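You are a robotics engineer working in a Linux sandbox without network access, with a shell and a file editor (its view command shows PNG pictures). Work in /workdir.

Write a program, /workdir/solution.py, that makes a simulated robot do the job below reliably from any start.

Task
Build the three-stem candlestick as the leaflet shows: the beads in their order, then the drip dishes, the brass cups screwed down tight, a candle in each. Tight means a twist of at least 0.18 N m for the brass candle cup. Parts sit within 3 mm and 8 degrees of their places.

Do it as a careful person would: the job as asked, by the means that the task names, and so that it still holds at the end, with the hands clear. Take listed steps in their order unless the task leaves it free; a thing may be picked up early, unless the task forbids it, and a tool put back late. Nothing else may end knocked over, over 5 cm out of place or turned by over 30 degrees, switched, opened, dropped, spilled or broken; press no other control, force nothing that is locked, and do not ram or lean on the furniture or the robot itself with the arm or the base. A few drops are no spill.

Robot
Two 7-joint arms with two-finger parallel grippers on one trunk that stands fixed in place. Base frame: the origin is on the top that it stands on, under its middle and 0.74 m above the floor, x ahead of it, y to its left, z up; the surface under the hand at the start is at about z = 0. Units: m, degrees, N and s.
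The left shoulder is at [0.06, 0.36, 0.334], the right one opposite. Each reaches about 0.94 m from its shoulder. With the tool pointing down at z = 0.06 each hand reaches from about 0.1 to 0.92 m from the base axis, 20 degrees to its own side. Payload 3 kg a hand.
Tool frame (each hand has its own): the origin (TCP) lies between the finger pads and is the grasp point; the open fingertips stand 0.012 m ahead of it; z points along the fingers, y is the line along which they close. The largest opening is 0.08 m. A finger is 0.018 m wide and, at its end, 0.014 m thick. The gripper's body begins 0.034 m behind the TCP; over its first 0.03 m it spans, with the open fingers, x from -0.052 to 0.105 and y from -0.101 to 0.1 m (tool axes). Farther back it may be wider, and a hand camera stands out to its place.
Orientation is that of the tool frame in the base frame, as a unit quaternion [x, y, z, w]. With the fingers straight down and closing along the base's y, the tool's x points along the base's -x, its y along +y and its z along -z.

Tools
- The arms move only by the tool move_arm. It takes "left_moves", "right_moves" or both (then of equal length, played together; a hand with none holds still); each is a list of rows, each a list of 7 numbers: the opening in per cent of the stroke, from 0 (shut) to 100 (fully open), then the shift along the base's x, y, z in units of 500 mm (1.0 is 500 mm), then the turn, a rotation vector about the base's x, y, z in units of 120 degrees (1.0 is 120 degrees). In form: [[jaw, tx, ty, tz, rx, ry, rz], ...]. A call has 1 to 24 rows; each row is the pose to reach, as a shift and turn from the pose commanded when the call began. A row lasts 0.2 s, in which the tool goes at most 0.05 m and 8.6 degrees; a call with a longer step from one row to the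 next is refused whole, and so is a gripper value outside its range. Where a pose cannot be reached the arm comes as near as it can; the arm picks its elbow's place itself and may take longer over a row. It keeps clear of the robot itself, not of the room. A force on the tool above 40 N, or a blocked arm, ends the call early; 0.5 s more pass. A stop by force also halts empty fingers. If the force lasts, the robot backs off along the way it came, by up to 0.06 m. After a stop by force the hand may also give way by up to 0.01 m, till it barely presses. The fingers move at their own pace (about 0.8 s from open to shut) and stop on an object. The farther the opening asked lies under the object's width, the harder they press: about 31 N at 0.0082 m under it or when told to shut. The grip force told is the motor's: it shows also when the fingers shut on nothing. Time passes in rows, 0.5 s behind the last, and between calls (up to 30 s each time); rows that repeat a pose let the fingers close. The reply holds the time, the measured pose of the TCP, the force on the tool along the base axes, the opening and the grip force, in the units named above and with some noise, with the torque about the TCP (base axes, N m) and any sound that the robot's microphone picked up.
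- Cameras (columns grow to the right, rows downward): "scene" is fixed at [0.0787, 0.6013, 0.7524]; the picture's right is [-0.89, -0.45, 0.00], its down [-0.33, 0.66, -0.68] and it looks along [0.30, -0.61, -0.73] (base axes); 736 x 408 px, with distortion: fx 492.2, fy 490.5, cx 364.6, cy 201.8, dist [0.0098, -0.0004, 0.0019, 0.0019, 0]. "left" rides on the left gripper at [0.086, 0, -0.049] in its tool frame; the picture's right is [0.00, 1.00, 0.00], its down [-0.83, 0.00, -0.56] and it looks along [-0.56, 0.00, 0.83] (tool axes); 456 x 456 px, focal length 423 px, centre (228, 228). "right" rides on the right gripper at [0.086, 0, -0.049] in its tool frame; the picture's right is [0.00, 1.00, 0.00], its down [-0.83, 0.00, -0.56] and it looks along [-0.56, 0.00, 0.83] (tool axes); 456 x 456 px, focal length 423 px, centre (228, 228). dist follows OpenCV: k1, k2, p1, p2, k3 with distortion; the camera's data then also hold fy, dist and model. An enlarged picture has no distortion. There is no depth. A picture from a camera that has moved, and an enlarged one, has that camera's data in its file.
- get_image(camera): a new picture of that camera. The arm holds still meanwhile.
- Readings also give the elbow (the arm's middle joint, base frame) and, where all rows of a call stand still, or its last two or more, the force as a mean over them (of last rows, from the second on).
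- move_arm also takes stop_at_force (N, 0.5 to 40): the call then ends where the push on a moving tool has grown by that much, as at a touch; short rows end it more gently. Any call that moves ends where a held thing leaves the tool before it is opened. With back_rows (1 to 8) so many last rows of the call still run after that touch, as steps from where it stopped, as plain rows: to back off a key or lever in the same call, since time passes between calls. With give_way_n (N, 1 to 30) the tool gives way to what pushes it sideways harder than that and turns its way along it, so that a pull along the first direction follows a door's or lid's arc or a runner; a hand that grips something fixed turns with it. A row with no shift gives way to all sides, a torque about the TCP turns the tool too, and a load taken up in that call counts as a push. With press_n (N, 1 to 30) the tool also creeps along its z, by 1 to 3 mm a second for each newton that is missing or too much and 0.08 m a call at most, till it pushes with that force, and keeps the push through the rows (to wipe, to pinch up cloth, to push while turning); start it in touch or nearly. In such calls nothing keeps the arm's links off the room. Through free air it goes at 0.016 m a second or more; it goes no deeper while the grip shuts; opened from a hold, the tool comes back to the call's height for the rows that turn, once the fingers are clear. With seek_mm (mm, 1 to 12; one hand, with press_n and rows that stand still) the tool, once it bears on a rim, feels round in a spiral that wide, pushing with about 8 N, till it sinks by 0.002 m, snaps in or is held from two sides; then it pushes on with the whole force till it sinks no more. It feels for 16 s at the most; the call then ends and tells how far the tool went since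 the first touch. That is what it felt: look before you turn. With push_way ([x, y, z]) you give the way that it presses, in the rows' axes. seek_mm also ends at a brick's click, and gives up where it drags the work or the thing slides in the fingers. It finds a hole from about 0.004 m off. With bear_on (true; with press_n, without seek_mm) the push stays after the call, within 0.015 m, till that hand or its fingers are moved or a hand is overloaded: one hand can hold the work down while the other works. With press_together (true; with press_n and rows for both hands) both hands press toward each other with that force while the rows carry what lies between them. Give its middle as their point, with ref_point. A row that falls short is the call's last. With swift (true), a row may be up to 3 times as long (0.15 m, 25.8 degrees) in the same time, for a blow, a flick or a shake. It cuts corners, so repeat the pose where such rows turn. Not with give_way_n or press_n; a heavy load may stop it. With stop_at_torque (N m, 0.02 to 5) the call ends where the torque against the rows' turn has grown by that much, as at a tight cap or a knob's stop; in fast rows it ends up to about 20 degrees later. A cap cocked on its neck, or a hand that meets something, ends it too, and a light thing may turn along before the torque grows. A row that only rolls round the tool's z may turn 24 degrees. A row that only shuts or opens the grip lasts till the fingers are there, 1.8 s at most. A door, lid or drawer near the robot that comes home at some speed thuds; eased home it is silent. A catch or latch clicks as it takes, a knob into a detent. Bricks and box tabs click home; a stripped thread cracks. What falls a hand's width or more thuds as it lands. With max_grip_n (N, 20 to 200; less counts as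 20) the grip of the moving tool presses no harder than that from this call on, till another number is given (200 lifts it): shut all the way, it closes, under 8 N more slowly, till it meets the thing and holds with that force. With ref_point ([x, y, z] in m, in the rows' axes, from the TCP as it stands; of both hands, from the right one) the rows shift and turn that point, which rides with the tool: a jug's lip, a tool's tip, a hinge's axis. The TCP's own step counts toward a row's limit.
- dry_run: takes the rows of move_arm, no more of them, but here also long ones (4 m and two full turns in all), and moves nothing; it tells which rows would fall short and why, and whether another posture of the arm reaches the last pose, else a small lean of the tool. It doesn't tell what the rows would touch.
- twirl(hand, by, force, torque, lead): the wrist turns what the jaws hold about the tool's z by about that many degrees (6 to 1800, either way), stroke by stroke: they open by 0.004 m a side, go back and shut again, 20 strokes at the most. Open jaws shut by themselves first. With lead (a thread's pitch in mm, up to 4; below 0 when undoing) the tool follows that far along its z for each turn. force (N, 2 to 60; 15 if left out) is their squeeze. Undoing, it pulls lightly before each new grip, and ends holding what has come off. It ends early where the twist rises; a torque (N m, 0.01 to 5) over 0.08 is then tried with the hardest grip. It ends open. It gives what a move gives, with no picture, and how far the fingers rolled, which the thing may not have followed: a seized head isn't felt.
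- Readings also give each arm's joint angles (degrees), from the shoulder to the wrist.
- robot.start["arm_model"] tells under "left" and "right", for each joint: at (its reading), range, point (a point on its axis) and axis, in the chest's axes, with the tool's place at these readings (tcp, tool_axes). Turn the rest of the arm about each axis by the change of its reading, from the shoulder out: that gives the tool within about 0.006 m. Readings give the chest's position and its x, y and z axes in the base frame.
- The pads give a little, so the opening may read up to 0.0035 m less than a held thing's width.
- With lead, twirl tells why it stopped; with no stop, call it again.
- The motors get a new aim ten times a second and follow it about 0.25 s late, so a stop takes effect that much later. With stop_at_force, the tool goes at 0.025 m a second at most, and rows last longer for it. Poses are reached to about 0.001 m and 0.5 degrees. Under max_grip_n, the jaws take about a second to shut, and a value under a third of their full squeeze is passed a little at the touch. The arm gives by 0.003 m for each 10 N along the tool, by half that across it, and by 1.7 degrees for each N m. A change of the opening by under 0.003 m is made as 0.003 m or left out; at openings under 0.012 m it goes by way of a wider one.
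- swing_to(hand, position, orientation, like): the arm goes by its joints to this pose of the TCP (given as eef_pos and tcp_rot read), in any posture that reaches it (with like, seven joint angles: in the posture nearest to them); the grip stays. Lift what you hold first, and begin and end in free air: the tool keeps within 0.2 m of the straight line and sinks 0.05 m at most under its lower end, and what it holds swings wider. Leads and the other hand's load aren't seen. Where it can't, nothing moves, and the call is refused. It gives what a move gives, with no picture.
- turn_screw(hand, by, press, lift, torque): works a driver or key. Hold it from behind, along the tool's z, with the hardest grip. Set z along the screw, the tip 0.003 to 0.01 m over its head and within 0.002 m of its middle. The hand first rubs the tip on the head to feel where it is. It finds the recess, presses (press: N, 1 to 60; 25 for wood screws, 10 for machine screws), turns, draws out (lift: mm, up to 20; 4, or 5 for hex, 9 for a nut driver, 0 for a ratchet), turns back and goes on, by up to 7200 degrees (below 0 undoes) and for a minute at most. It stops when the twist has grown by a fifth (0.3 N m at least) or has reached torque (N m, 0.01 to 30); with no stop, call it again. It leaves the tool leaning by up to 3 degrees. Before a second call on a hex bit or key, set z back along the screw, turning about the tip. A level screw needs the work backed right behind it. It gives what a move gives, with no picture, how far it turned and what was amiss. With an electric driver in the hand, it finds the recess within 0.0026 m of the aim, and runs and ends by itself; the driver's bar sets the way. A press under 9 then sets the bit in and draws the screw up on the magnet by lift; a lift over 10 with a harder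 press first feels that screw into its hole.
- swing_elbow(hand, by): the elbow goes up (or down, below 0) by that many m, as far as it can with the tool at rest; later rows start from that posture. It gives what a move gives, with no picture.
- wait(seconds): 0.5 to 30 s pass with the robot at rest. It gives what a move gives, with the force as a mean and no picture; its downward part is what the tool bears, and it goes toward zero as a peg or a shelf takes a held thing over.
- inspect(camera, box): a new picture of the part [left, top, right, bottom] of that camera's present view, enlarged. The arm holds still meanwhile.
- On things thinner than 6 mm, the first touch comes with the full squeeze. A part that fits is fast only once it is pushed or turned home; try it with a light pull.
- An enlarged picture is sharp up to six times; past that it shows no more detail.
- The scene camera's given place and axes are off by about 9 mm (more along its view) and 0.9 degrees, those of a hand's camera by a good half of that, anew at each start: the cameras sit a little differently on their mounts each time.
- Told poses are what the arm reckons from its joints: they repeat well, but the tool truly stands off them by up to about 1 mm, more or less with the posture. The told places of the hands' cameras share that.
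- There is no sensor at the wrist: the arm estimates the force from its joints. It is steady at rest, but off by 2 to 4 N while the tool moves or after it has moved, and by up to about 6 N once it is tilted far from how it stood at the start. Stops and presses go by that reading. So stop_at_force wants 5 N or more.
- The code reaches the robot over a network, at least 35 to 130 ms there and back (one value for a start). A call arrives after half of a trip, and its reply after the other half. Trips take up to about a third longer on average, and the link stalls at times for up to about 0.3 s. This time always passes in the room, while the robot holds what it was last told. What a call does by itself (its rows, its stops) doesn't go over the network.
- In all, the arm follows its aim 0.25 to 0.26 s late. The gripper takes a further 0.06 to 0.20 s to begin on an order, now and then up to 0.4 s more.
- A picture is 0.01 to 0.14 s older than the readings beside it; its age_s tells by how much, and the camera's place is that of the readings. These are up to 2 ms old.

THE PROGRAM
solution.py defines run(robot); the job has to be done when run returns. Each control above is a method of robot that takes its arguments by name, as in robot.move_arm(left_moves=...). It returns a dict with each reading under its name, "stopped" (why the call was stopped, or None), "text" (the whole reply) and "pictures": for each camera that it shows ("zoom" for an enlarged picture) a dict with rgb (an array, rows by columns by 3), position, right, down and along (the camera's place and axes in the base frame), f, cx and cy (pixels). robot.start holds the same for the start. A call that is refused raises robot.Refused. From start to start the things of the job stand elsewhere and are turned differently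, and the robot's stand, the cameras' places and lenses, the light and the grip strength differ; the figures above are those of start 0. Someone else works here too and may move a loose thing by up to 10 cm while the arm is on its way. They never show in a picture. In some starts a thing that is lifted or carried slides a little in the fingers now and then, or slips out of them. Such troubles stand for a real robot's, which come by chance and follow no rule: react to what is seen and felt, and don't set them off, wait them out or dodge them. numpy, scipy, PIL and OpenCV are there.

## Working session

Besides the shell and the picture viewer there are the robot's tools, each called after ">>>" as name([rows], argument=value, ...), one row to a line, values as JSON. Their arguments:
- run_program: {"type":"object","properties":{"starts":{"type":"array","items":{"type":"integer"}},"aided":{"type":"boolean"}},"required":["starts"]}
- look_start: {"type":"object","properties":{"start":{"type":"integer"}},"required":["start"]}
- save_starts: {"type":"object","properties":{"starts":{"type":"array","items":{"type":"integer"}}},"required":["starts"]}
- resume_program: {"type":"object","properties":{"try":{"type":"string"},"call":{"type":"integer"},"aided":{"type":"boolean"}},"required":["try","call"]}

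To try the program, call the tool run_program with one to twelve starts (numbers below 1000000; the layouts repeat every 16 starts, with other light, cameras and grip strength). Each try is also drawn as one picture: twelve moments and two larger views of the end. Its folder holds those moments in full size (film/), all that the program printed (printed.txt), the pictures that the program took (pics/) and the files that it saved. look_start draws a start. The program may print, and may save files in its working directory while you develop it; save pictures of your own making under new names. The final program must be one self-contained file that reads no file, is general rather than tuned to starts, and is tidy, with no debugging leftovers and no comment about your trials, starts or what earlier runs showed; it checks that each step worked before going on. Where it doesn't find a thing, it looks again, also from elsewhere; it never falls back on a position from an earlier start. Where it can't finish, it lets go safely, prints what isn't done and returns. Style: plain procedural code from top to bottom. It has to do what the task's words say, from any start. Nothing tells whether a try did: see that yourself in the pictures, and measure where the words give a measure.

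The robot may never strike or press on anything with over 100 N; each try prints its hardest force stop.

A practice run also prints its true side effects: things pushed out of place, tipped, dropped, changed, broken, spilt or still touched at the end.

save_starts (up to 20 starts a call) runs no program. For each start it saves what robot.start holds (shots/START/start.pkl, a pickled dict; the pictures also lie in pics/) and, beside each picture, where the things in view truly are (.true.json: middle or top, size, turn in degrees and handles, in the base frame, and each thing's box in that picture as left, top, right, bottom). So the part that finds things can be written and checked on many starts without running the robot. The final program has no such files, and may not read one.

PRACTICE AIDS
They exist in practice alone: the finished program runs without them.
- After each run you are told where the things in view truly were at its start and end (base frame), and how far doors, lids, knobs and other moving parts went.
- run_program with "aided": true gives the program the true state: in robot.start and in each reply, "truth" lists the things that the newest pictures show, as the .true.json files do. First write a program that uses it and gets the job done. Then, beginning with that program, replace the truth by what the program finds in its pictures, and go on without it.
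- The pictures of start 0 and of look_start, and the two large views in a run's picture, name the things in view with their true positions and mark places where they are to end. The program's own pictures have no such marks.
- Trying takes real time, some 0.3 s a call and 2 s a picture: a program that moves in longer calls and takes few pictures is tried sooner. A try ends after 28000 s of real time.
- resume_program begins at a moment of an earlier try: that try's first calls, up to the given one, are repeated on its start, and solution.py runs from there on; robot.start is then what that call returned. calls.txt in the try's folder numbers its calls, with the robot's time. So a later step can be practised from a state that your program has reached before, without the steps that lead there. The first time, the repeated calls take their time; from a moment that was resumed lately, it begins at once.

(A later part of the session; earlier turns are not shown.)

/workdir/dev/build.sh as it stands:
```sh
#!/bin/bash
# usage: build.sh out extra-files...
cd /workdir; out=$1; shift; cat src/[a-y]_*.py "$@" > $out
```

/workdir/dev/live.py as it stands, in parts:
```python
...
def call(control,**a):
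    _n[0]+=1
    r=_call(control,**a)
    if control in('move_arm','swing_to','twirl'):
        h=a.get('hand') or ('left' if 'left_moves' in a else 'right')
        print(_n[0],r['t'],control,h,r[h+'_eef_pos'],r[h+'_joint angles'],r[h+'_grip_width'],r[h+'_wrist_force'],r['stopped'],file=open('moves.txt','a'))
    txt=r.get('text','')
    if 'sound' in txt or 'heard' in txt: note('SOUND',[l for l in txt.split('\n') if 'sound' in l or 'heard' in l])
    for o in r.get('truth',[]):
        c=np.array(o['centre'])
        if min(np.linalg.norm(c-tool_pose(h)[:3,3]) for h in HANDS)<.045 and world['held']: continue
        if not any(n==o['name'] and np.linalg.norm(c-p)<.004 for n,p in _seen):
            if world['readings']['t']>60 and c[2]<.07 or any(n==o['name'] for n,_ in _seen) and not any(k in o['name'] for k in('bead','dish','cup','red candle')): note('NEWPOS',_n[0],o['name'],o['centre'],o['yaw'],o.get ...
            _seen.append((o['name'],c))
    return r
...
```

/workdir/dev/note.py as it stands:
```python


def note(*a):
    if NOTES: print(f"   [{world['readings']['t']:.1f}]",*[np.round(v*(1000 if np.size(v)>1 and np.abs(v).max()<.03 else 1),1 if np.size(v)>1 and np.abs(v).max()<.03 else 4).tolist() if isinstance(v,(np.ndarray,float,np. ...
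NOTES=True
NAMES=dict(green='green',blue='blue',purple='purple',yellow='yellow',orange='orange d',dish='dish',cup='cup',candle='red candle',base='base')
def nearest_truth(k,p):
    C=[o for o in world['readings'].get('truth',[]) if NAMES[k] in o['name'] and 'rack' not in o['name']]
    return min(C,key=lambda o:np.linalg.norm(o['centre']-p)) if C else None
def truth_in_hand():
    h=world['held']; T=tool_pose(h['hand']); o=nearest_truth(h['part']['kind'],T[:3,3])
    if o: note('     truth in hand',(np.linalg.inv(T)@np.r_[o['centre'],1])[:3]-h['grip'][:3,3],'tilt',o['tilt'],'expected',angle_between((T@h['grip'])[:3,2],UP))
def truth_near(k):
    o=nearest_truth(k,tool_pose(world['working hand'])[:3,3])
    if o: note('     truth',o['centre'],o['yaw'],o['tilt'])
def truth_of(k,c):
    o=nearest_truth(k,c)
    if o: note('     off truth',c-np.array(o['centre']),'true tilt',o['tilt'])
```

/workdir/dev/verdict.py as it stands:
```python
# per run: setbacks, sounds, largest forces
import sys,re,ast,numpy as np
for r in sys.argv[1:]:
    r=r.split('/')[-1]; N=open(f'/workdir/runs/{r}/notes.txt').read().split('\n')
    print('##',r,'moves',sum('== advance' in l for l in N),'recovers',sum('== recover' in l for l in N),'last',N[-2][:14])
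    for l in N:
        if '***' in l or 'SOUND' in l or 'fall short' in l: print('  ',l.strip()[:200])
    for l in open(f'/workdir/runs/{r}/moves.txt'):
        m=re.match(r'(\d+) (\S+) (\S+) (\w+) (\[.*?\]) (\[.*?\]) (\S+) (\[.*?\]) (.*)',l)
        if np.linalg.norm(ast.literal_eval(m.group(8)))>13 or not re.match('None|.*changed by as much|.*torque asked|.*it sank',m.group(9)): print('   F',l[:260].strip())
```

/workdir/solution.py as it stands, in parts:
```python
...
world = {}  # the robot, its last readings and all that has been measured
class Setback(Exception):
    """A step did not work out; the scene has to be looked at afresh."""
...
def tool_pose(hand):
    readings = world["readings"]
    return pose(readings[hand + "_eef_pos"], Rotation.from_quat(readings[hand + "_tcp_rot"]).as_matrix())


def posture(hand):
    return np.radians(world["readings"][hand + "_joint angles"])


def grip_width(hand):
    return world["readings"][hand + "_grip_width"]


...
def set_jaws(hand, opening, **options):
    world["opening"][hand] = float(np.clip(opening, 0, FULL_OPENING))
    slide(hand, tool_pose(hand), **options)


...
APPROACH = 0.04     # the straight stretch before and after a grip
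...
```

>>> run_program(starts=[50,60,62,48,51,56,61], aided=true)

```text
start 50: the program ran to its end; ended at 1738 s after 1032 calls; force stops 0; side effects: none; picture: runs/043_start50/film.png
truly, at the start (base frame, m): green barrel bead middle [0.485, 0.258, 0.029], turned 21.0 degrees; blue round bead middle [0.483, -0.131, 0.028], turned -158.0 degrees; drip dish middle [0.217, 0.094, 0.02], turned 36.0 degrees; purple spindle bead middle [0.385, 0.178, 0.028], turned -118.0 degrees; yellow drum bead middle [0.415, -0.313, 0.027], turned -163.0 degrees; orange disc bead middle [0.374, 0.31, 0.023], turned -173.0 degrees; drip dish middle [0.236, 0.0, 0.02], turned -113.0 degrees; green barrel bead middle [0.518, -0.024, 0.018], turned 90.0 degrees; blue round bead middle [0.527, 0.164, 0.02], turned -55.0 degrees; drip dish middle [0.172, -0.174, 0.008], turned 127.0 degrees; red candle middle [0.28, -0.175, 0.053], turned -90.0 degrees; red candle middle [0.28, -0.225, 0.053], turned -90.0 degrees; red candle middle [0.28, -0.275, 0.053], turned -90.0 degrees; brass candle cup middle [0.313, 0.147, 0.026], turned 32.0 degrees; brass candle cup middle [0.314, 0.356, 0.017], turned 92.0 degrees; brass candle cup middle [0.227, 0.288, 0.026], turned -6.0 degrees
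truly, at the end (base frame, m): green barrel bead middle [0.382, -0.09, 0.059], turned 49.0 degrees; blue round bead middle [0.382, -0.09, 0.092], turned 71.0 degrees; drip dish middle [0.385, 0.09, 0.116], turned -4.0 degrees; purple spindle bead middle [0.383, -0.001, 0.058], turned -139.0 degrees; yellow drum bead middle [0.383, 0.0, 0.089], turned -154.0 degrees; orange disc bead middle [0.383, 0.0, 0.115], turned -113.0 degrees; drip dish middle [0.381, -0.089, 0.116], turned -104.0 degrees; green barrel bead middle [0.385, 0.09, 0.059], turned 163.0 degrees; blue round bead middle [0.385, 0.09, 0.092], turned 25.0 degrees; drip dish middle [0.383, 0.0, 0.134], turned 126.0 degrees; red candle middle [0.382, -0.09, 0.169], turned -101.0 degrees; red candle middle [0.385, 0.09, 0.169], turned -150.0 degrees; red candle middle [0.384, 0.0, 0.187], turned -161.0 degrees; brass candle cup middle [0.385, 0.09, 0.131], turned 166.0 degrees; brass candle cup middle [0.382, -0.09, 0.131], turned -176.0 degrees; brass candle cup middle [0.383, 0.0, 0.149], turned -17.0 degrees
green for stem 3: the green part is not where it was

start 60: the program crashed; ended at 184 s after 144 calls; force stops 0; side effects: none; picture: runs/043_start60/film.png
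truly, at the start (base frame, m): green barrel bead middle [0.442, 0.259, 0.029], turned -62.0 degrees; blue round bead middle [0.48, -0.108, 0.028], turned -116.0 degrees; drip dish middle [0.262, -0.144, 0.02], turned -155.0 degrees; purple spindle bead middle [0.375, 0.14, 0.028], turned -90.0 degrees; yellow drum bead middle [0.347, -0.321, 0.027], turned -9.0 degrees; orange disc bead middle [0.354, 0.207, 0.023], turned -96.0 degrees; drip dish middle [0.223, -0.047, 0.02], turned -172.0 degrees; green barrel bead middle [0.466, 0.03, 0.029], turned -3.0 degrees; blue round bead middle [0.487, 0.135, 0.028], turned -62.0 degrees; drip dish middle [0.197, -0.254, 0.013], turned 76.0 degrees; red candle middle [0.28, -0.225, 0.053], turned -90.0 degrees; red candle middle [0.28, -0.275, 0.053], turned -90.0 degrees; red candle middle [0.28, -0.325, 0.053], turned -90.0 degrees; brass candle cup middle [0.244, 0.079, 0.026], turned -111.0 degrees; brass candle cup middle [0.321, 0.266, 0.026], turned -60.0 degrees; candlestick leaflet middle [0.632, -0.126, 0.133], turned -92.0 degrees
truly, at the end (base frame, m): green barrel bead middle [0.442, 0.259, 0.029], turned -62.0 degrees; blue round bead middle [0.48, -0.108, 0.028], turned -116.0 degrees; drip dish middle [0.262, -0.144, 0.02], turned -155.0 degrees; purple spindle bead middle [0.375, 0.14, 0.028], turned -90.0 degrees; yellow drum bead middle [0.347, -0.321, 0.027], turned -9.0 degrees; orange disc bead middle [0.354, 0.207, 0.023], turned -96.0 degrees; drip dish middle [0.223, -0.047, 0.02], turned -172.0 degrees; green barrel bead middle [0.466, 0.03, 0.029], turned -3.0 degrees; blue round bead middle [0.487, 0.135, 0.028], turned -62.0 degrees; drip dish middle [0.197, -0.254, 0.013], turned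 76.0 degrees; red candle middle [0.28, -0.225, 0.053], turned -90.0 degrees; red candle middle [0.28, -0.275, 0.053], turned -90.0 degrees; red candle middle [0.28, -0.325, 0.053], turned -90.0 degrees; brass candle cup middle [0.244, 0.079, 0.026], turned -111.0 degrees; brass candle cup middle [0.188, 0.162, 0.014], turned 174.0 degrees; brass candle cup middle [0.321, 0.266, 0.026], turned -60.0 degrees
Traceback (most recent call last):
  File "solution.py", line 1925, in run
    if persist(get_bearings):
       ~~~~~~~^^^^^^^^^^^^^^
  File "solution.py", line 1913, in persist
    action()
    ~~~~~~^^
  File "solution.py", line 1769, in get_bearings
    study_new_parts()
    ~~~~~~~~~~~~~~~^^
  File "solution.py", line 1219, in study_new_parts
    if study(hand, part) and (part["score"] < least_score(part["kind"]) or is_spurious(part)):
       ~~~~~^^^^^^^^^^^^
  File "solution.py", line 1147, in study
    wide = look_at(hand, part["centre"], 0.21, lambda directions: fresh(directions) + end_on(directions))
  File "solution.py", line 702, in look_at
    if np.isfinite(cost[i]) and travel(hand, q[i]):
                                ~~~~~~^^^^^^^^^^^^
  File "solution.py", line 599, in travel
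    stopped = go_leg(hand, q)
  File "solution.py", line 584, in go_leg
    stopped = (first > 0 and follow(hand, way[first])) or swing(hand, way[last])
                                                          ~~~~~^^^^^^^^^^^^^^^^^
  File "solution.py", line 546, in swing
    return call("swing_to", hand=hand, position=T[:3, 3].tolist(), like=np.degrees(q).tolist(),
           ~~~~^^^^^^^^^^^^^^^^^^^^^^^^^^^^^^^^^^^^^^^^^^^^^^^^^^^^^^^^^^^^^^^^^^^^^^^^^^^^^^^^
  File "solution.py", line 1968, in call
    if world['readings']['t']>60 and c[2]<.07 or any(n==o['name'] for n,_ in _seen) and not any(k in o['name'] for k in('bead','dish','cup','red candle')): note('NEWPOS',_n[0],o['name'],o['centre'],o['yaw'],o.get('tilt'))
                                                                                                                                                                                                      ~^^^^^^^
KeyError: 'yaw'

start 62: the program crashed; ended at 174 s after 139 calls; force stops 0; side effects: none; picture: runs/043_start62/film.png
truly, at the start (base frame, m): green barrel bead middle [0.556, 0.228, 0.017], turned -51.0 degrees; blue round bead middle [0.362, -0.173, 0.028], turned -179.0 degrees; drip dish middle [0.245, 0.075, 0.02], turned -162.0 degrees; purple spindle bead middle [0.481, 0.006, 0.028], turned 162.0 degrees; yellow drum bead middle [0.523, -0.357, 0.015], turned 87.0 degrees; orange disc bead middle [0.351, 0.259, 0.023], turned 28.0 degrees; drip dish middle [0.289, -0.038, 0.02], turned -126.0 degrees; green barrel bead middle [0.474, -0.147, 0.029], turned 75.0 degrees; blue round bead middle [0.449, 0.168, 0.028], turned -179.0 degrees; red candle middle [0.28, -0.175, 0.053], turned -90.0 degrees; red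 candle middle [0.28, -0.225, 0.053], turned -90.0 degrees; red candle middle [0.28, -0.275, 0.053], turned -90.0 degrees; brass candle cup middle [0.3, 0.153, 0.026], turned 4.0 degrees; brass candle cup middle [0.239, 0.313, 0.026], turned -84.0 degrees; candlestick leaflet middle [0.635, -0.009, 0.133], turned -90.0 degrees; candlestick base middle [0.385, 0.0, 0.076], turned -90.0 degrees
truly, at the end (base frame, m): green barrel bead middle [0.556, 0.228, 0.017], turned -51.0 degrees; blue round bead middle [0.362, -0.173, 0.028], turned -179.0 degrees; drip dish middle [0.245, 0.075, 0.02], turned -162.0 degrees; purple spindle bead middle [0.481, 0.006, 0.028], turned 162.0 degrees; orange disc bead middle [0.351, 0.259, 0.023], turned 28.0 degrees; drip dish middle [0.289, -0.038, 0.02], turned -126.0 degrees; green barrel bead middle [0.474, -0.147, 0.029], turned 75.0 degrees; blue round bead middle [0.449, 0.168, 0.028], turned -179.0 degrees; red candle middle [0.28, -0.175, 0.053], turned -90.0 degrees; brass candle cup middle [0.3, 0.153, 0.026], turned 4.0 degrees; brass candle cup middle [0.229, 0.2, 0.026], turned 11.0 degrees; brass candle cup middle [0.239, 0.313, 0.026], turned -84.0 degrees; orange t-shirt middle [0.364, 0.582, 0.032], its own corners (two of the hem, then the upper outer ends) [[0.359, 0.661, 0.001], [0.369, 0.589, 0.001], [0.266, 0.532, 0.001], [0.441, 0.637, 0.001]], the middle of its top edge [0.342, 0.498, 0.005], 21% lying open; candlestick base middle [0.385, 0.0, 0.076], turned -90.0 degrees; candlestick board middle [0.355, 0.0, 0.014], turned -90.0 degrees
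Traceback (most recent call last):
  File "solution.py", line 1925, in run
    if persist(get_bearings):
       ~~~~~~~^^^^^^^^^^^^^^
  File "solution.py", line 1913, in persist
    action()
    ~~~~~~^^
  File "solution.py", line 1769, in get_bearings
    study_new_parts()
    ~~~~~~~~~~~~~~~^^
  File "solution.py", line 1219, in study_new_parts
    if study(hand, part) and (part["score"] < least_score(part["kind"]) or is_spurious(part)):
       ~~~~~^^^^^^^^^^^^
  File "solution.py", line 1147, in study
    wide = look_at(hand, part["centre"], 0.21, lambda directions: fresh(directions) + end_on(directions))
  File "solution.py", line 702, in look_at
    if np.isfinite(cost[i]) and travel(hand, q[i]):
                                ~~~~~~^^^^^^^^^^^^
  File "solution.py", line 599, in travel
    stopped = go_leg(hand, q)
  File "solution.py", line 589, in go_leg
    return follow(hand, q)
  File "solution.py", line 561, in follow
    stopped = move(hand, rows)
  File "solution.py", line 461, in move
    return call("move_arm", **rows_through(hand, poses), **options)["stopped"]
           ~~~~^^^^^^^^^^^^^^^^^^^^^^^^^^^^^^^^^^^^^^^^^^^^^^^^^^^^
  File "solution.py", line 1968, in call
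    if world['readings']['t']>60 and c[2]<.07 or any(n==o['name'] for n,_ in _seen) and not any(k in o['name'] for k in('bead','dish','cup','red candle')): note('NEWPOS',_n[0],o['name'],o['centre'],o['yaw'],o.get('tilt'))
                                                                                                                                                                                                      ~^^^^^^^
KeyError: 'yaw'

start 48: the program ran to its end; ended at 1784 s after 1113 calls; force stops 0; side effects: none; picture: runs/043_start48/film.png
truly, at the start (base frame, m): green barrel bead middle [0.434, 0.318, 0.029], turned -92.0 degrees; blue round bead middle [0.467, 0.07, 0.028], turned 14.0 degrees; drip dish middle [0.275, 0.049, 0.02], turned 88.0 degrees; purple spindle bead middle [0.361, 0.172, 0.028], turned 43.0 degrees; yellow drum bead middle [0.367, -0.29, 0.027], turned -1.0 degrees; orange disc bead middle [0.368, 0.26, 0.023], turned -157.0 degrees; drip dish middle [0.196, 0.159, 0.012], turned -102.0 degrees; green barrel bead middle [0.472, -0.106, 0.029], turned -157.0 degrees; blue round bead middle [0.489, 0.162, 0.028], turned 164.0 degrees; drip dish middle [0.246, -0.119, 0.02], turned -80.0 degrees; red candle middle [0.28, -0.175, 0.053], turned -90.0 degrees; red candle middle [0.28, -0.225, 0.053], turned -90.0 degrees; red candle middle [0.28, -0.275, 0.053], turned -90.0 degrees; brass candle cup middle [0.293, 0.155, 0.026], turned 0.0 degrees; brass candle cup middle [0.278, 0.204, 0.026], turned -4.0 degrees; brass candle cup middle [0.189, 0.288, 0.014], turned 58.0 degrees
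truly, at the end (base frame, m): green barrel bead middle [0.385, 0.09, 0.059], turned 77.0 degrees; blue round bead middle [0.385, -0.091, 0.092], turned 14.0 degrees; drip dish middle [0.385, 0.091, 0.116], turned 78.0 degrees; purple spindle bead middle [0.384, 0.0, 0.058], turned -7.0 degrees; yellow drum bead middle [0.384, -0.001, 0.089], turned 21.0 degrees; orange disc bead middle [0.384, 0.0, 0.115], turned -67.0 degrees; drip dish middle [0.384, 0.0, 0.134], turned -135.0 degrees; green barrel bead middle [0.384, -0.09, 0.059], turned 161.0 degrees; blue round bead middle [0.385, 0.09, 0.092], turned 14.0 degrees; drip dish middle [0.384, -0.091, 0.116], turned -40.0 degrees; red candle middle [0.384, -0.091, 0.169], turned -141.0 degrees; red candle middle [0.385, 0.089, 0.169], turned 30.0 degrees; red candle middle [0.385, 0.0, 0.187], turned -110.0 degrees; brass candle cup middle [0.385, 0.09, 0.131], turned 79.0 degrees; brass candle cup middle [0.384, -0.09, 0.131], turned -2.0 degrees; brass candle cup middle [0.385, 0.0, 0.149], turned 145.0 degrees
green for stem 1: the green part is not where it was
yellow for stem 2: stopped while lifting a part: stopped in row 4 (left hand): the held thing left the tool; the commanded pose is now the measured one
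cup for stem 2: the right arm was stopped on its way: stopped (right hand): the held thing left the tool; the commanded pose is now the measured one

start 51: the program ran to its end; ended at 1743 s after 1010 calls; force stops 0; side effects: none; picture: runs/043_start51/film.png
truly, at the start (base frame, m): green barrel bead middle [0.442, 0.235, 0.029], turned -147.0 degrees; blue round bead middle [0.484, 0.002, 0.028], turned -45.0 degrees; drip dish middle [0.288, 0.078, 0.02], turned -23.0 degrees; purple spindle bead middle [0.427, 0.12, 0.028], turned 109.0 degrees; yellow drum bead middle [0.445, -0.365, 0.027], turned 75.0 degrees; orange disc bead middle [0.375, 0.22, 0.023], turned -90.0 degrees; drip dish middle [0.27, -0.05, 0.02], turned -90.0 degrees; green barrel bead middle [0.526, -0.258, 0.018], turned -92.0 degrees; blue round bead middle [0.493, 0.156, 0.028], turned 3.0 degrees; drip dish middle [0.198, -0.245, 0.013], turned -166.0 degrees; red candle middle [0.28, -0.225, 0.053], turned -90.0 degrees; red candle middle [0.28, -0.275, 0.053], turned -90.0 degrees; red candle middle [0.28, -0.325, 0.053], turned -90.0 degrees; brass candle cup middle [0.186, 0.129, 0.014], turned -161.0 degrees; brass candle cup middle [0.371, 0.31, 0.014], turned -156.0 degrees; brass candle cup middle [0.319, 0.229, 0.026], turned 26.0 degrees
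truly, at the end (base frame, m): green barrel bead middle [0.385, -0.14, 0.059], turned 62.0 degrees; blue round bead middle [0.384, -0.141, 0.092], turned 36.0 degrees; drip dish middle [0.381, 0.038, 0.116], turned -103.0 degrees; purple spindle bead middle [0.383, -0.051, 0.058], turned 119.0 degrees; yellow drum bead middle [0.383, -0.051, 0.089], turned 135.0 degrees; orange disc bead middle [0.383, -0.051, 0.115], turned 107.0 degrees; drip dish middle [0.384, -0.141, 0.116], turned -89.0 degrees; green barrel bead middle [0.382, 0.039, 0.059], turned 43.0 degrees; blue round bead middle [0.382, 0.039, 0.092], turned -151.0 degrees; drip dish middle [0.382, -0.051, 0.134], turned 62.0 degrees; red candle middle [0.384, -0.141, 0.169], turned -90.0 degrees; red candle middle [0.381, 0.039, 0.169], turned -140.0 degrees; red candle middle [0.383, -0.051, 0.187], turned -151.0 degrees; brass candle cup middle [0.384, -0.141, 0.131], turned -115.0 degrees; brass candle cup middle [0.383, -0.051, 0.149], turned 60.0 degrees; brass candle cup middle [0.382, 0.039, 0.131], turned 65.0 degrees
green for stem 1: stopped while lifting a part: stopped in row 5 (left hand): the held thing left the tool; the commanded pose is now the measured one

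start 56: the program ran to its end; ended at 1645 s after 1000 calls; force stops 0; side effects: none; picture: runs/043_start56/film.png
truly, at the start (base frame, m): green barrel bead middle [0.452, 0.087, 0.029], turned -143.0 degrees; blue round bead middle [0.442, -0.355, 0.028], turned -86.0 degrees; drip dish middle [0.193, -0.306, 0.011], turned -180.0 degrees; purple spindle bead middle [0.49, -0.151, 0.028], turned -69.0 degrees; yellow drum bead middle [0.361, -0.398, 0.027], turned 47.0 degrees; orange disc bead middle [0.375, 0.12, 0.023], turned -90.0 degrees; drip dish middle [0.242, -0.149, 0.02], turned 140.0 degrees; green barrel bead middle [0.522, -0.23, 0.019], turned -87.0 degrees; blue round bead middle [0.48, -0.043, 0.028], turned -72.0 degrees; drip dish middle [0.27, -0.24, 0.02], turned -90.0 degrees; red candle middle [0.28, -0.325, 0.053], turned -90.0 degrees; red candle middle [0.28, -0.375, 0.053], turned -90.0 degrees; red candle middle [0.28, -0.425, 0.053], turned -90.0 degrees; brass candle cup middle [0.224, 0.01, 0.026], turned -93.0 degrees; brass candle cup middle [0.231, 0.095, 0.026], turned -118.0 degrees; brass candle cup middle [0.335, 0.219, 0.014], turned 140.0 degrees
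truly, at the end (base frame, m): green barrel bead middle [0.384, -0.24, 0.059], turned 77.0 degrees; blue round bead middle [0.385, -0.24, 0.092], turned -76.0 degrees; drip dish middle [0.384, -0.15, 0.134], turned 136.0 degrees; purple spindle bead middle [0.384, -0.15, 0.058], turned 51.0 degrees; yellow drum bead middle [0.384, -0.149, 0.089], turned 87.0 degrees; orange disc bead middle [0.384, -0.149, 0.115], turned -49.0 degrees; drip dish middle [0.383, -0.06, 0.116], turned 130.0 degrees; green barrel bead middle [0.384, -0.06, 0.059], turned -149.0 degrees; blue round bead middle [0.383, -0.06, 0.092], turned 18.0 degrees; drip dish middle [0.385, -0.24, 0.116], turned -42.0 degrees; red candle middle [0.384, -0.24, 0.169], turned -150.0 degrees; red candle middle [0.383, -0.06, 0.169], turned 0.0 degrees; red candle middle [0.384, -0.15, 0.187], turned -101.0 degrees; brass candle cup middle [0.384, -0.24, 0.131], turned 53.0 degrees; brass candle cup middle [0.383, -0.06, 0.131], turned 74.0 degrees; brass candle cup middle [0.384, -0.15, 0.149], turned -178.0 degrees

start 61: the program ran to its end; ended at 1760 s after 1066 calls; force stops 0; side effects: none; picture: runs/043_start61/film.png
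truly, at the start (base frame, m): green barrel bead middle [0.4, 0.27, 0.029], turned -90.0 degrees; blue round bead middle [0.296, -0.183, 0.028], turned 147.0 degrees; drip dish middle [0.22, 0.09, 0.02], turned -90.0 degrees; purple spindle bead middle [0.325, 0.19, 0.028], turned -90.0 degrees; yellow drum bead middle [0.475, -0.278, 0.015], turned -91.0 degrees; orange disc bead middle [0.325, 0.27, 0.023], turned -90.0 degrees; drip dish middle [0.158, 0.006, 0.017], turned 106.0 degrees; green barrel bead middle [0.417, -0.045, 0.029], turned 64.0 degrees; blue round bead middle [0.421, 0.092, 0.028], turned -64.0 degrees; drip dish middle [0.131, -0.147, 0.008], turned 140.0 degrees; red candle middle [0.23, -0.175, 0.053], turned -90.0 degrees; red candle middle [0.23, -0.225, 0.053], turned -90.0 degrees; red candle middle [0.23, -0.275, 0.053], turned -90.0 degrees; brass candle cup middle [0.087, 0.114, 0.014], turned 3.0 degrees; brass candle cup middle [0.044, 0.248, 0.014], turned 168.0 degrees; brass candle cup middle [0.271, 0.267, 0.026], turned -160.0 degrees
truly, at the end (base frame, m): green barrel bead middle [0.335, 0.092, 0.059], turned -140.0 degrees; blue round bead middle [0.334, -0.088, 0.092], turned -123.0 degrees; drip dish middle [0.334, 0.092, 0.116], turned -169.0 degrees; purple spindle bead middle [0.333, 0.002, 0.058], turned 20.0 degrees; yellow drum bead middle [0.334, 0.002, 0.089], turned -168.0 degrees; orange disc bead middle [0.334, 0.002, 0.115], turned 49.0 degrees; drip dish middle [0.334, 0.002, 0.134], turned -142.0 degrees; green barrel bead middle [0.334, -0.087, 0.059], turned 14.0 degrees; blue round bead middle [0.334, 0.092, 0.092], turned -124.0 degrees; drip dish middle [0.334, -0.087, 0.116], turned -90.0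 degrees; red candle middle [0.334, -0.088, 0.169], turned -21.0 degrees; red candle middle [0.334, 0.092, 0.169], turned 20.0 degrees; red candle middle [0.334, 0.002, 0.187], turned 60.0 degrees; brass candle cup middle [0.334, -0.088, 0.131], turned 175.0 degrees; brass candle cup middle [0.334, 0.002, 0.149], turned 58.0 degrees; brass candle cup middle [0.334, 0.092, 0.131], turned 122.0 degrees
```

```bash
cd /workdir && sed -i "s/o\['yaw'\]/o.get('yaw')/; s/o\['tilt'\]/o.get('tilt')/g" dev/live.py dev/note.py; sed -i "s/c=np.array(o\['centre'\])/c=np.array(o.get('centre',(9,9,9)))/" dev/live.py; python3 dev/verdict.py runs/043_start{50,48,51,56,61} 2>&1 | cut -c1-200
cat > dev/chaos.py <<'E'


_lift,_go_leg,_line_up=lift,go_leg,line_up
_C={'rng':None,'when':None}
P_DROP={'candle':.55,'cup':.25,'dish':.4}
def _drop(hand):
    note('*** CHAOS',_C['when'],world['held']['part']['kind'],tool_pose(hand)[:3,3]); _C['when']=None
    set_jaws(hand,grip_width(hand)+.02); set_jaws(hand,0)
    raise Setback('chaos')
def lift(hand,way,distance=APPROACH):
    if _C['rng'] is None: _C['rng']=np.random.default_rng(int(abs(world['robot'].start['left_eef_pos'][0])*1e4))
    _lift(hand,way,distance); r=_C['rng']
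    _C['when']=r.choice(['lift','leg','leg','hover']) if r.random()<P_DROP.get(world['held']['part']['kind'],.2) and world['setbacks']<2 else None
    if _C['when']=='lift': _drop(hand)
def go_leg(hand,q):
    if world['held'] and _C['when']=='leg':
        _go_leg(hand,posture(hand)+_C['rng'].uniform(.1,.8)*(q-posture(hand))); _drop(hand)
    return _go_leg(hand,q)
def line_up(hand,stem):
    if _C['when']=='hover': _drop(hand)
    return _line_up(hand,stem)
E
dev/build.sh solution.py dev/note.py dev/live.py dev/chaos.py; python3 -c "import solution"
```

```text
## 043_start50 moves 24 recovers 1 last    [1733.0]   
   [455.3] *** green for stem 3: the green part is not where it was
## 043_start48 moves 25 recovers 3 last    [1779.4]   
   [291.7] *** green for stem 1: the green part is not where it was
   [528.6] *** yellow for stem 2: stopped while lifting a part: stopped in row 4 (left hand): the held thing left the tool; the commanded pose is now the measured one
   [1364.8] *** cup for stem 2: the right arm was stopped on its way: stopped (right hand): the held thing left the tool; the commanded pose is now the measured one
   F 425 528.6 move_arm left [0.3679, -0.2892, 0.0709] [59.5, 49.2, 6.4, 84.0, -6.9, 46.9, -91.7] 0.0 [0.0, 0.5, -0.1] stopped in row 4 (left hand): the held thing left the tool; the commanded pose is
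   F 871 1364.8 swing_to right [0.3313, 0.1155, 0.2139] [51.7, 8.6, 8.7, 126.7, -1.7, 44.2, -67.0] 0.0034 [0.7, 0.2, 1.8] stopped (right hand): the held thing left the tool; the commanded pose is now 
## 043_start51 moves 23 recovers 1 last    [1736.2]   
   [315.6] *** green for stem 1: stopped while lifting a part: stopped in row 5 (left hand): the held thing left the tool; the commanded pose is now the measured one
   F 241 315.6 move_arm left [0.4424, 0.2363, 0.0733] [13.8, 10.1, 3.6, 155.2, -1.9, 14.7, -120.9] 0.0232 [-0.6, 0.4, 0.7] stopped in row 5 (left hand): the held thing left the tool; the commanded pos
## 043_start56 moves 24 recovers 0 last    [1640.7]   
## 043_start61 moves 24 recovers 0 last    [1755.3]   
```

>>> run_program(starts=[60,62,49,52,54,57], aided=true)

```text
start 60: the program ran to its end; ended at 2707 s after 1732 calls; force stops 0; side effects: none; picture: runs/044_start60/film.png
truly, at the start (base frame, m): green barrel bead middle [0.442, 0.259, 0.029], turned -62.0 degrees; blue round bead middle [0.48, -0.108, 0.028], turned -116.0 degrees; drip dish middle [0.262, -0.144, 0.02], turned -155.0 degrees; purple spindle bead middle [0.375, 0.14, 0.028], turned -90.0 degrees; yellow drum bead middle [0.347, -0.321, 0.027], turned -9.0 degrees; orange disc bead middle [0.354, 0.207, 0.023], turned -96.0 degrees; drip dish middle [0.223, -0.047, 0.02], turned -172.0 degrees; green barrel bead middle [0.466, 0.03, 0.029], turned -3.0 degrees; blue round bead middle [0.487, 0.135, 0.028], turned -62.0 degrees; drip dish middle [0.197, -0.254, 0.013], turned 76.0 degrees; red candle middle [0.28, -0.225, 0.053], turned -90.0 degrees; red candle middle [0.28, -0.275, 0.053], turned -90.0 degrees; red candle middle [0.28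, -0.325, 0.053], turned -90.0 degrees; brass candle cup middle [0.244, 0.079, 0.026], turned -111.0 degrees; brass candle cup middle [0.321, 0.266, 0.026], turned -60.0 degrees; candlestick leaflet middle [0.632, -0.126, 0.133], turned -92.0 degrees
truly, at the end (base frame, m): green barrel bead middle [0.384, -0.139, 0.059], turned 18.0 degrees; blue round bead middle [0.384, -0.14, 0.092], turned 103.0 degrees; drip dish middle [0.384, -0.14, 0.116], turned 165.0 degrees; purple spindle bead middle [0.383, -0.05, 0.058], turned -90.0 degrees; yellow drum bead middle [0.384, -0.049, 0.089], turned 43.0 degrees; orange disc bead middle [0.385, -0.05, 0.115], turned -66.0 degrees; drip dish middle [0.384, 0.04, 0.116], turned -142.0 degrees; green barrel bead middle [0.384, 0.04, 0.059], turned 128.0 degrees; blue round bead middle [0.384, 0.04, 0.092], turned -82.0 degrees; drip dish middle [0.385, -0.049, 0.134], turned -156.0 degrees; red candle middle [0.384, -0.139, 0.169], turned -141.0 degrees; red candle middle [0.383, 0.04, 0.169], turned 64.0 degrees; red candle middle [0.384, -0.05, 0.187], turned -161.0 degrees; brass candle cup middle [0.384, -0.05, 0.149], turned 19.0 degrees; brass candle cup middle [0.384, -0.14, 0.131], turned 15.0 degrees; brass candle cup middle [0.384, 0.04, 0.131], turned -26.0 degrees
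green for stem 1: the left arm was stopped on its way: stopped (left hand): the held thing left the tool; the commanded pose is now the measured one
blue for stem 1: chaos
yellow for stem 2: chaos
dish for stem 2: no dish part is to be found within reach
dish for stem 2: stopped while lifting a part: stopped in row 5 (left hand): the held thing left the tool; the commanded pose is now the measured one
cup for stem 1: stopped while lifting a part: stopped in row 4 (left hand): the held thing left the tool; the commanded pose is now the measured one
cup for stem 1: chaos
cup for stem 2: chaos
candle for stem 3: chaos
candle for stem 2: chaos

start 62: the program ran to its end; ended at 2802 s after 1749 calls; force stops 0; side effects: none; picture: runs/044_start62/film.png
truly, at the start (base frame, m): green barrel bead middle [0.556, 0.228, 0.017], turned -51.0 degrees; blue round bead middle [0.362, -0.173, 0.028], turned -179.0 degrees; drip dish middle [0.245, 0.075, 0.02], turned -162.0 degrees; purple spindle bead middle [0.481, 0.006, 0.028], turned 162.0 degrees; yellow drum bead middle [0.523, -0.357, 0.015], turned 87.0 degrees; orange disc bead middle [0.351, 0.259, 0.023], turned 28.0 degrees; drip dish middle [0.289, -0.038, 0.02], turned -126.0 degrees; green barrel bead middle [0.474, -0.147, 0.029], turned 75.0 degrees; blue round bead middle [0.449, 0.168, 0.028], turned -179.0 degrees; red candle middle [0.28, -0.175, 0.053], turned -90.0 degrees; red candle middle [0.28, -0.225, 0.053], turned -90.0 degrees; red candle middle [0.28, -0.275, 0.053], turned -90.0 degrees; brass candle cup middle [0.3, 0.153, 0.026], turned 4.0 degrees; brass candle cup middle [0.239, 0.313, 0.026], turned -84.0 degrees; candlestick leaflet middle [0.635, -0.009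, 0.133], turned -90.0 degrees; candlestick base middle [0.385, 0.0, 0.076], turned -90.0 degrees
truly, at the end (base frame, m): green barrel bead middle [0.383, 0.089, 0.059], turned 103.0 degrees; blue round bead middle [0.385, -0.09, 0.092], turned -8.0 degrees; drip dish middle [0.384, 0.09, 0.116], turned 84.0 degrees; purple spindle bead middle [0.384, -0.001, 0.058], turned -157.0 degrees; yellow drum bead middle [0.384, 0.0, 0.089], turned 98.0 degrees; orange disc bead middle [0.384, 0.0, 0.115], turned -101.0 degrees; drip dish middle [0.385, -0.091, 0.116], turned -116.0 degrees; green barrel bead middle [0.385, -0.091, 0.059], turned 34.0 degrees; blue round bead middle [0.384, 0.089, 0.092], turned -130.0 degrees; drip dish middle [0.384, -0.001, 0.134], turned -107.0 degrees; red candle middle [0.385, -0.091, 0.169], turned -61.0 degrees; red candle middle [0.383, 0.09, 0.169], turned -105.0 degrees; red candle middle [0.384, -0.001, 0.187], turned -130.0 degrees; brass candle cup middle [0.383, 0.089, 0.131], turned 24.0 degrees; brass candle cup middle [0.385, -0.091, 0.131], turned -42.0 degrees; brass candle cup middle [0.384, -0.001, 0.149], turned 123.0 degrees
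green for stem 3: chaos
purple for stem 2: chaos
blue for stem 3: chaos
dish for stem 3: the dish part is not where it was
dish for stem 3: chaos
cup for stem 1: chaos
cup for stem 1: chaos
candle for stem 3: chaos
candle for stem 3: chaos
candle for stem 2: chaos
candle for stem 2: chaos

start 49: the program ran to its end; ended at 2187 s after 1424 calls; force stops 0; side effects: none; picture: runs/044_start49/film.png
truly, at the start (base frame, m): green barrel bead middle [0.438, 0.246, 0.029], turned 26.0 degrees; blue round bead middle [0.483, -0.094, 0.028], turned -102.0 degrees; drip dish middle [0.222, 0.067, 0.02], turned -174.0 degrees; purple spindle bead middle [0.392, 0.132, 0.028], turned -95.0 degrees; yellow drum bead middle [0.352, -0.355, 0.027], turned 81.0 degrees; orange disc bead middle [0.375, 0.22, 0.023], turned -90.0 degrees; drip dish middle [0.27, -0.05, 0.02], turned -90.0 degrees; green barrel bead middle [0.376, -0.243, 0.029], turned 7.0 degrees; blue round bead middle [0.485, 0.054, 0.028], turned -79.0 degrees; drip dish middle [0.217, -0.157, 0.02], turned 162.0 degrees; red candle middle [0.28, -0.225, 0.053], turned -90.0 degrees; red candle middle [0.28, -0.275, 0.053], turned -90.0 degrees; red candle middle [0.28, -0.325, 0.053], turned -90.0 degrees; brass candle cup middle [0.171, 0.13, 0.014], turned 68.0 degrees; brass candle cup middle [0.281, 0.195, 0.026], turned -138.0 degrees; brass candle cup middle [0.23, 0.202, 0.026], turned 178.0 degrees
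truly, at the end (base frame, m): green barrel bead middle [0.385, 0.04, 0.059], turned -21.0 degrees; blue round bead middle [0.382, -0.14, 0.092], turned 107.0 degrees; drip dish middle [0.385, 0.04, 0.116], turned -144.0 degrees; purple spindle bead middle [0.383, -0.051, 0.058], turned 154.0 degrees; yellow drum bead middle [0.383, -0.05, 0.089], turned 122.0 degrees; orange disc bead middle [0.383, -0.05, 0.115], turned 77.0 degrees; drip dish middle [0.382, -0.14, 0.116], turned 169.0 degrees; green barrel bead middle [0.383, -0.14, 0.059], turned -3.0 degrees; blue round bead middle [0.385, 0.04, 0.092], turned -80.0 degrees; drip dish middle [0.383, -0.05, 0.134], turned -139.0 degrees; red candle middle [0.382, -0.14, 0.169], turned -131.0 degrees; red candle middle [0.384, 0.039, 0.169], turned -128.0 degrees; red candle middle [0.384, -0.05, 0.187], turned 32.0 degrees; brass candle cup middle [0.383, -0.14, 0.131], turned 92.0 degrees; brass candle cup middle [0.385, 0.04, 0.131], turned -67.0 degrees; brass candle cup middle [0.384, -0.05, 0.149], turned -92.0 degrees
yellow for stem 2: chaos
dish for stem 1: chaos
dish for stem 1: chaos
dish for stem 3: chaos
dish for stem 2: the dish part is not where it was
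dish for stem 2: chaos
candle for stem 3: stopped while lifting a part: stopped in row 4 (left hand): the held thing left the tool; the commanded pose is now the measured one
candle for stem 2: chaos
candle for stem 2: the left arm was stopped on its way: stopped in row 1 (left hand): the held thing left the tool; the commanded pose is now the measured one

start 52: the program ran to its end; ended at 2112 s after 1386 calls; force stops 0; side effects: none; picture: runs/044_start52/film.png
truly, at the start (base frame, m): green barrel bead middle [0.49, 0.263, 0.029], turned 140.0 degrees; blue round bead middle [0.411, -0.227, 0.028], turned -78.0 degrees; drip dish middle [0.225, -0.019, 0.02], turned 131.0 degrees; purple spindle bead middle [0.466, 0.001, 0.028], turned 169.0 degrees; yellow drum bead middle [0.348, -0.338, 0.027], turned -5.0 degrees; orange disc bead middle [0.375, 0.22, 0.023], turned -90.0 degrees; drip dish middle [0.226, -0.102, 0.02], turned 76.0 degrees; green barrel bead middle [0.462, 0.072, 0.029], turned -5.0 degrees; blue round bead middle [0.467, -0.125, 0.028], turned -16.0 degrees; drip dish middle [0.193, -0.251, 0.011], turned -69.0 degrees; red candle middle [0.28, -0.225, 0.053], turned -90.0 degrees; red candle middle [0.28, -0.275, 0.053], turned -90.0 degrees; red candle middle [0.28, -0.325, 0.053], turned -90.0 degrees; brass candle cup middle [0.228, 0.062, 0.026], turned -5.0 degrees; brass candle cup middle [0.221, 0.15, 0.026], turned -3.0 degrees; brass candle cup middle [0.188, 0.255, 0.014], turned 104.0 degrees
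truly, at the end (base frame, m): green barrel bead middle [0.383, 0.04, 0.059], turned 110.0 degrees; blue round bead middle [0.383, 0.039, 0.092], turned 172.0 degrees; drip dish middle [0.383, 0.039, 0.116], turned 140.0 degrees; purple spindle bead middle [0.384, -0.05, 0.058], turned -130.0 degrees; yellow drum bead middle [0.384, -0.05, 0.089], turned 126.0 degrees; orange disc bead middle [0.384, -0.051, 0.115], turned -60.0 degrees; drip dish middle [0.385, -0.141, 0.116], turned 43.0 degrees; green barrel bead middle [0.384, -0.14, 0.059], turned 75.0 degrees; blue round bead middle [0.384, -0.14, 0.092], turned 144.0 degrees; drip dish middle [0.383, -0.05, 0.134], turned 159.0 degrees; red candle middle [0.384, -0.141, 0.169], turned 16.0 degrees; red candle middle [0.384, 0.04, 0.169], turned -160.0 degrees; red candle middle [0.384, -0.05, 0.187], turned -130.0 degrees; brass candle cup middle [0.384, -0.14, 0.131], turned -72.0 degrees; brass candle cup middle [0.383, 0.04, 0.131], turned -31.0 degrees; brass candle cup middle [0.384, -0.05, 0.149], turned -12.0 degrees
dish for stem 1: chaos
dish for stem 2: chaos
dish for stem 2: chaos
cup for stem 2: chaos
cup for stem 2: chaos
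candle for stem 1: chaos
candle for stem 1: chaos
candle for stem 2: chaos

start 54: the program ran to its end; ended at 3793 s after 2292 calls; force stops 0; side effects: none; picture: runs/044_start54/film.png
truly, at the start (base frame, m): green barrel bead middle [0.479, 0.252, 0.029], turned 103.0 degrees; blue round bead middle [0.399, -0.221, 0.028], turned 125.0 degrees; drip dish middle [0.206, 0.013, 0.016], turned -42.0 degrees; purple spindle bead middle [0.375, 0.14, 0.028], turned -90.0 degrees; yellow drum bead middle [0.416, -0.316, 0.027], turned -171.0 degrees; orange disc bead middle [0.402, 0.216, 0.023], turned -66.0 degrees; drip dish middle [0.246, -0.102, 0.02], turned 38.0 degrees; green barrel bead middle [0.476, -0.147, 0.029], turned -93.0 degrees; blue round bead middle [0.476, 0.139, 0.028], turned -126.0 degrees; drip dish middle [0.181, -0.216, 0.008], turned 84.0 degrees; red candle middle [0.28, -0.225, 0.053], turned -90.0 degrees; red candle middle [0.28, -0.275, 0.053], turned -90.0 degrees; red candle middle [0.28, -0.325, 0.053], turned -90.0 degrees; brass candle cup middle [0.232, 0.114, 0.026], turned 144.0 degrees; brass candle cup middle [0.319, 0.182, 0.026], turned -157.0 degrees; brass candle cup middle [0.234, 0.246, 0.026], turned 4.0 degrees
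truly, at the end (base frame, m): green barrel bead middle [0.384, 0.041, 0.059], turned -47.0 degrees; drip dish middle [0.385, -0.05, 0.134], turned -106.0 degrees; purple spindle bead middle [0.385, -0.049, 0.058], turned 161.0 degrees; orange disc bead middle [0.385, -0.05, 0.115], turned 83.0 degrees; drip dish middle [0.385, -0.14, 0.116], turned 68.0 degrees; green barrel bead middle [0.385, -0.139, 0.059], turned -93.0 degrees; drip dish middle [0.384, 0.04, 0.116], turned 84.0 degrees; red candle middle [0.386, -0.14, 0.169], turned -98.0 degrees; red candle middle [0.432, 0.171, 0.022], turned 108.0 degrees; red candle middle [0.384, 0.04, 0.169], turned -89.0 degrees; brass candle cup middle [0.384, 0.04, 0.131], turned -12.0 degrees; brass candle cup middle [0.385, -0.14, 0.131], turned -52.0 degrees; brass candle cup middle [0.384, -0.05, 0.149], turned -117.0 degrees
blue for stem 1: chaos
blue for stem 1: chaos
blue for stem 3: chaos
orange for stem 2: the orange part is not where it was
dish for stem 3: chaos
dish for stem 2: chaos
cup for stem 3: chaos
cup for stem 2: chaos
candle for stem 1: chaos
candle for stem 3: chaos
candle for stem 3: chaos
candle for stem 2: no candle part is to be found within reach
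candle for stem 2: chaos
not done: candle on stem 2

start 57: the program ran to its end; ended at 2584 s after 1672 calls; force stops 0; side effects: none; picture: runs/044_start57/film.png
truly, at the start (base frame, m): green barrel bead middle [0.56, 0.254, 0.017], turned 179.0 degrees; blue round bead middle [0.359, -0.261, 0.028], turned -163.0 degrees; drip dish middle [0.217, -0.179, 0.02], turned -76.0 degrees; purple spindle bead middle [0.375, 0.14, 0.028], turned -90.0 degrees; yellow drum bead middle [0.487, -0.295, 0.027], turned -114.0 degrees; orange disc bead middle [0.375, 0.22, 0.023], turned -90.0 degrees; drip dish middle [0.175, 0.125, 0.008], turned 11.0 degrees; green barrel bead middle [0.475, -0.079, 0.029], turned -76.0 degrees; blue round bead middle [0.482, 0.084, 0.028], turned -154.0 degrees; drip dish middle [0.279, -0.073, 0.02], turned -103.0 degrees; red candle middle [0.28, -0.225, 0.053], turned -90.0 degrees; red candle middle [0.28, -0.275, 0.053], turned -90.0 degrees; red candle middle [0.28, -0.325, 0.053], turned -90.0 degrees; brass candle cup middle [0.27, 0.062, 0.026], turned -63.0 degrees; brass candle cup middle [0.326, 0.295, 0.014], turned -37.0 degrees; brass candle cup middle [0.311, 0.228, 0.026], turned 3.0 degrees
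truly, at the end (base frame, m): green barrel bead middle [0.384, 0.04, 0.059], turned 168.0 degrees; blue round bead middle [0.384, -0.14, 0.092], turned -154.0 degrees; drip dish middle [0.383, -0.05, 0.134], turned -56.0 degrees; purple spindle bead middle [0.384, -0.049, 0.058], turned 130.0 degrees; yellow drum bead middle [0.384, -0.049, 0.089], turned -133.0 degrees; orange disc bead middle [0.384, -0.05, 0.115], turned 69.0 degrees; drip dish middle [0.384, 0.04, 0.116], turned 11.0 degrees; green barrel bead middle [0.384, -0.14, 0.059], turned 124.0 degrees; blue round bead middle [0.384, 0.04, 0.092], turned -43.0 degrees; drip dish middle [0.384, -0.14, 0.116], turned 127.0 degrees; red candle middle [0.384, -0.14, 0.169], turned -150.0 degrees; red candle middle [0.384, 0.039, 0.169], turned 78.0 degrees; red candle middle [0.384, -0.051, 0.187], turned -142.0 degrees; brass candle cup middle [0.384, -0.14, 0.131], turned 75.0 degrees; brass candle cup middle [0.384, -0.05, 0.149], turned 171.0 degrees; brass candle cup middle [0.384, 0.04, 0.131], turned 158.0 degrees
yellow for stem 2: chaos
cup for stem 1: chaos
cup for stem 3: chaos
candle for stem 3: chaos
candle for stem 3: chaos
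candle for stem 2: chaos
candle for stem 2: no candle part is to be found within reach
candle for stem 2: no candle part is to be found within reach
candle for stem 2: no candle part is to be found within reach
candle for stem 2: no candle part is to be found within reach
candle for stem 2: no candle part is to be found within reach
```

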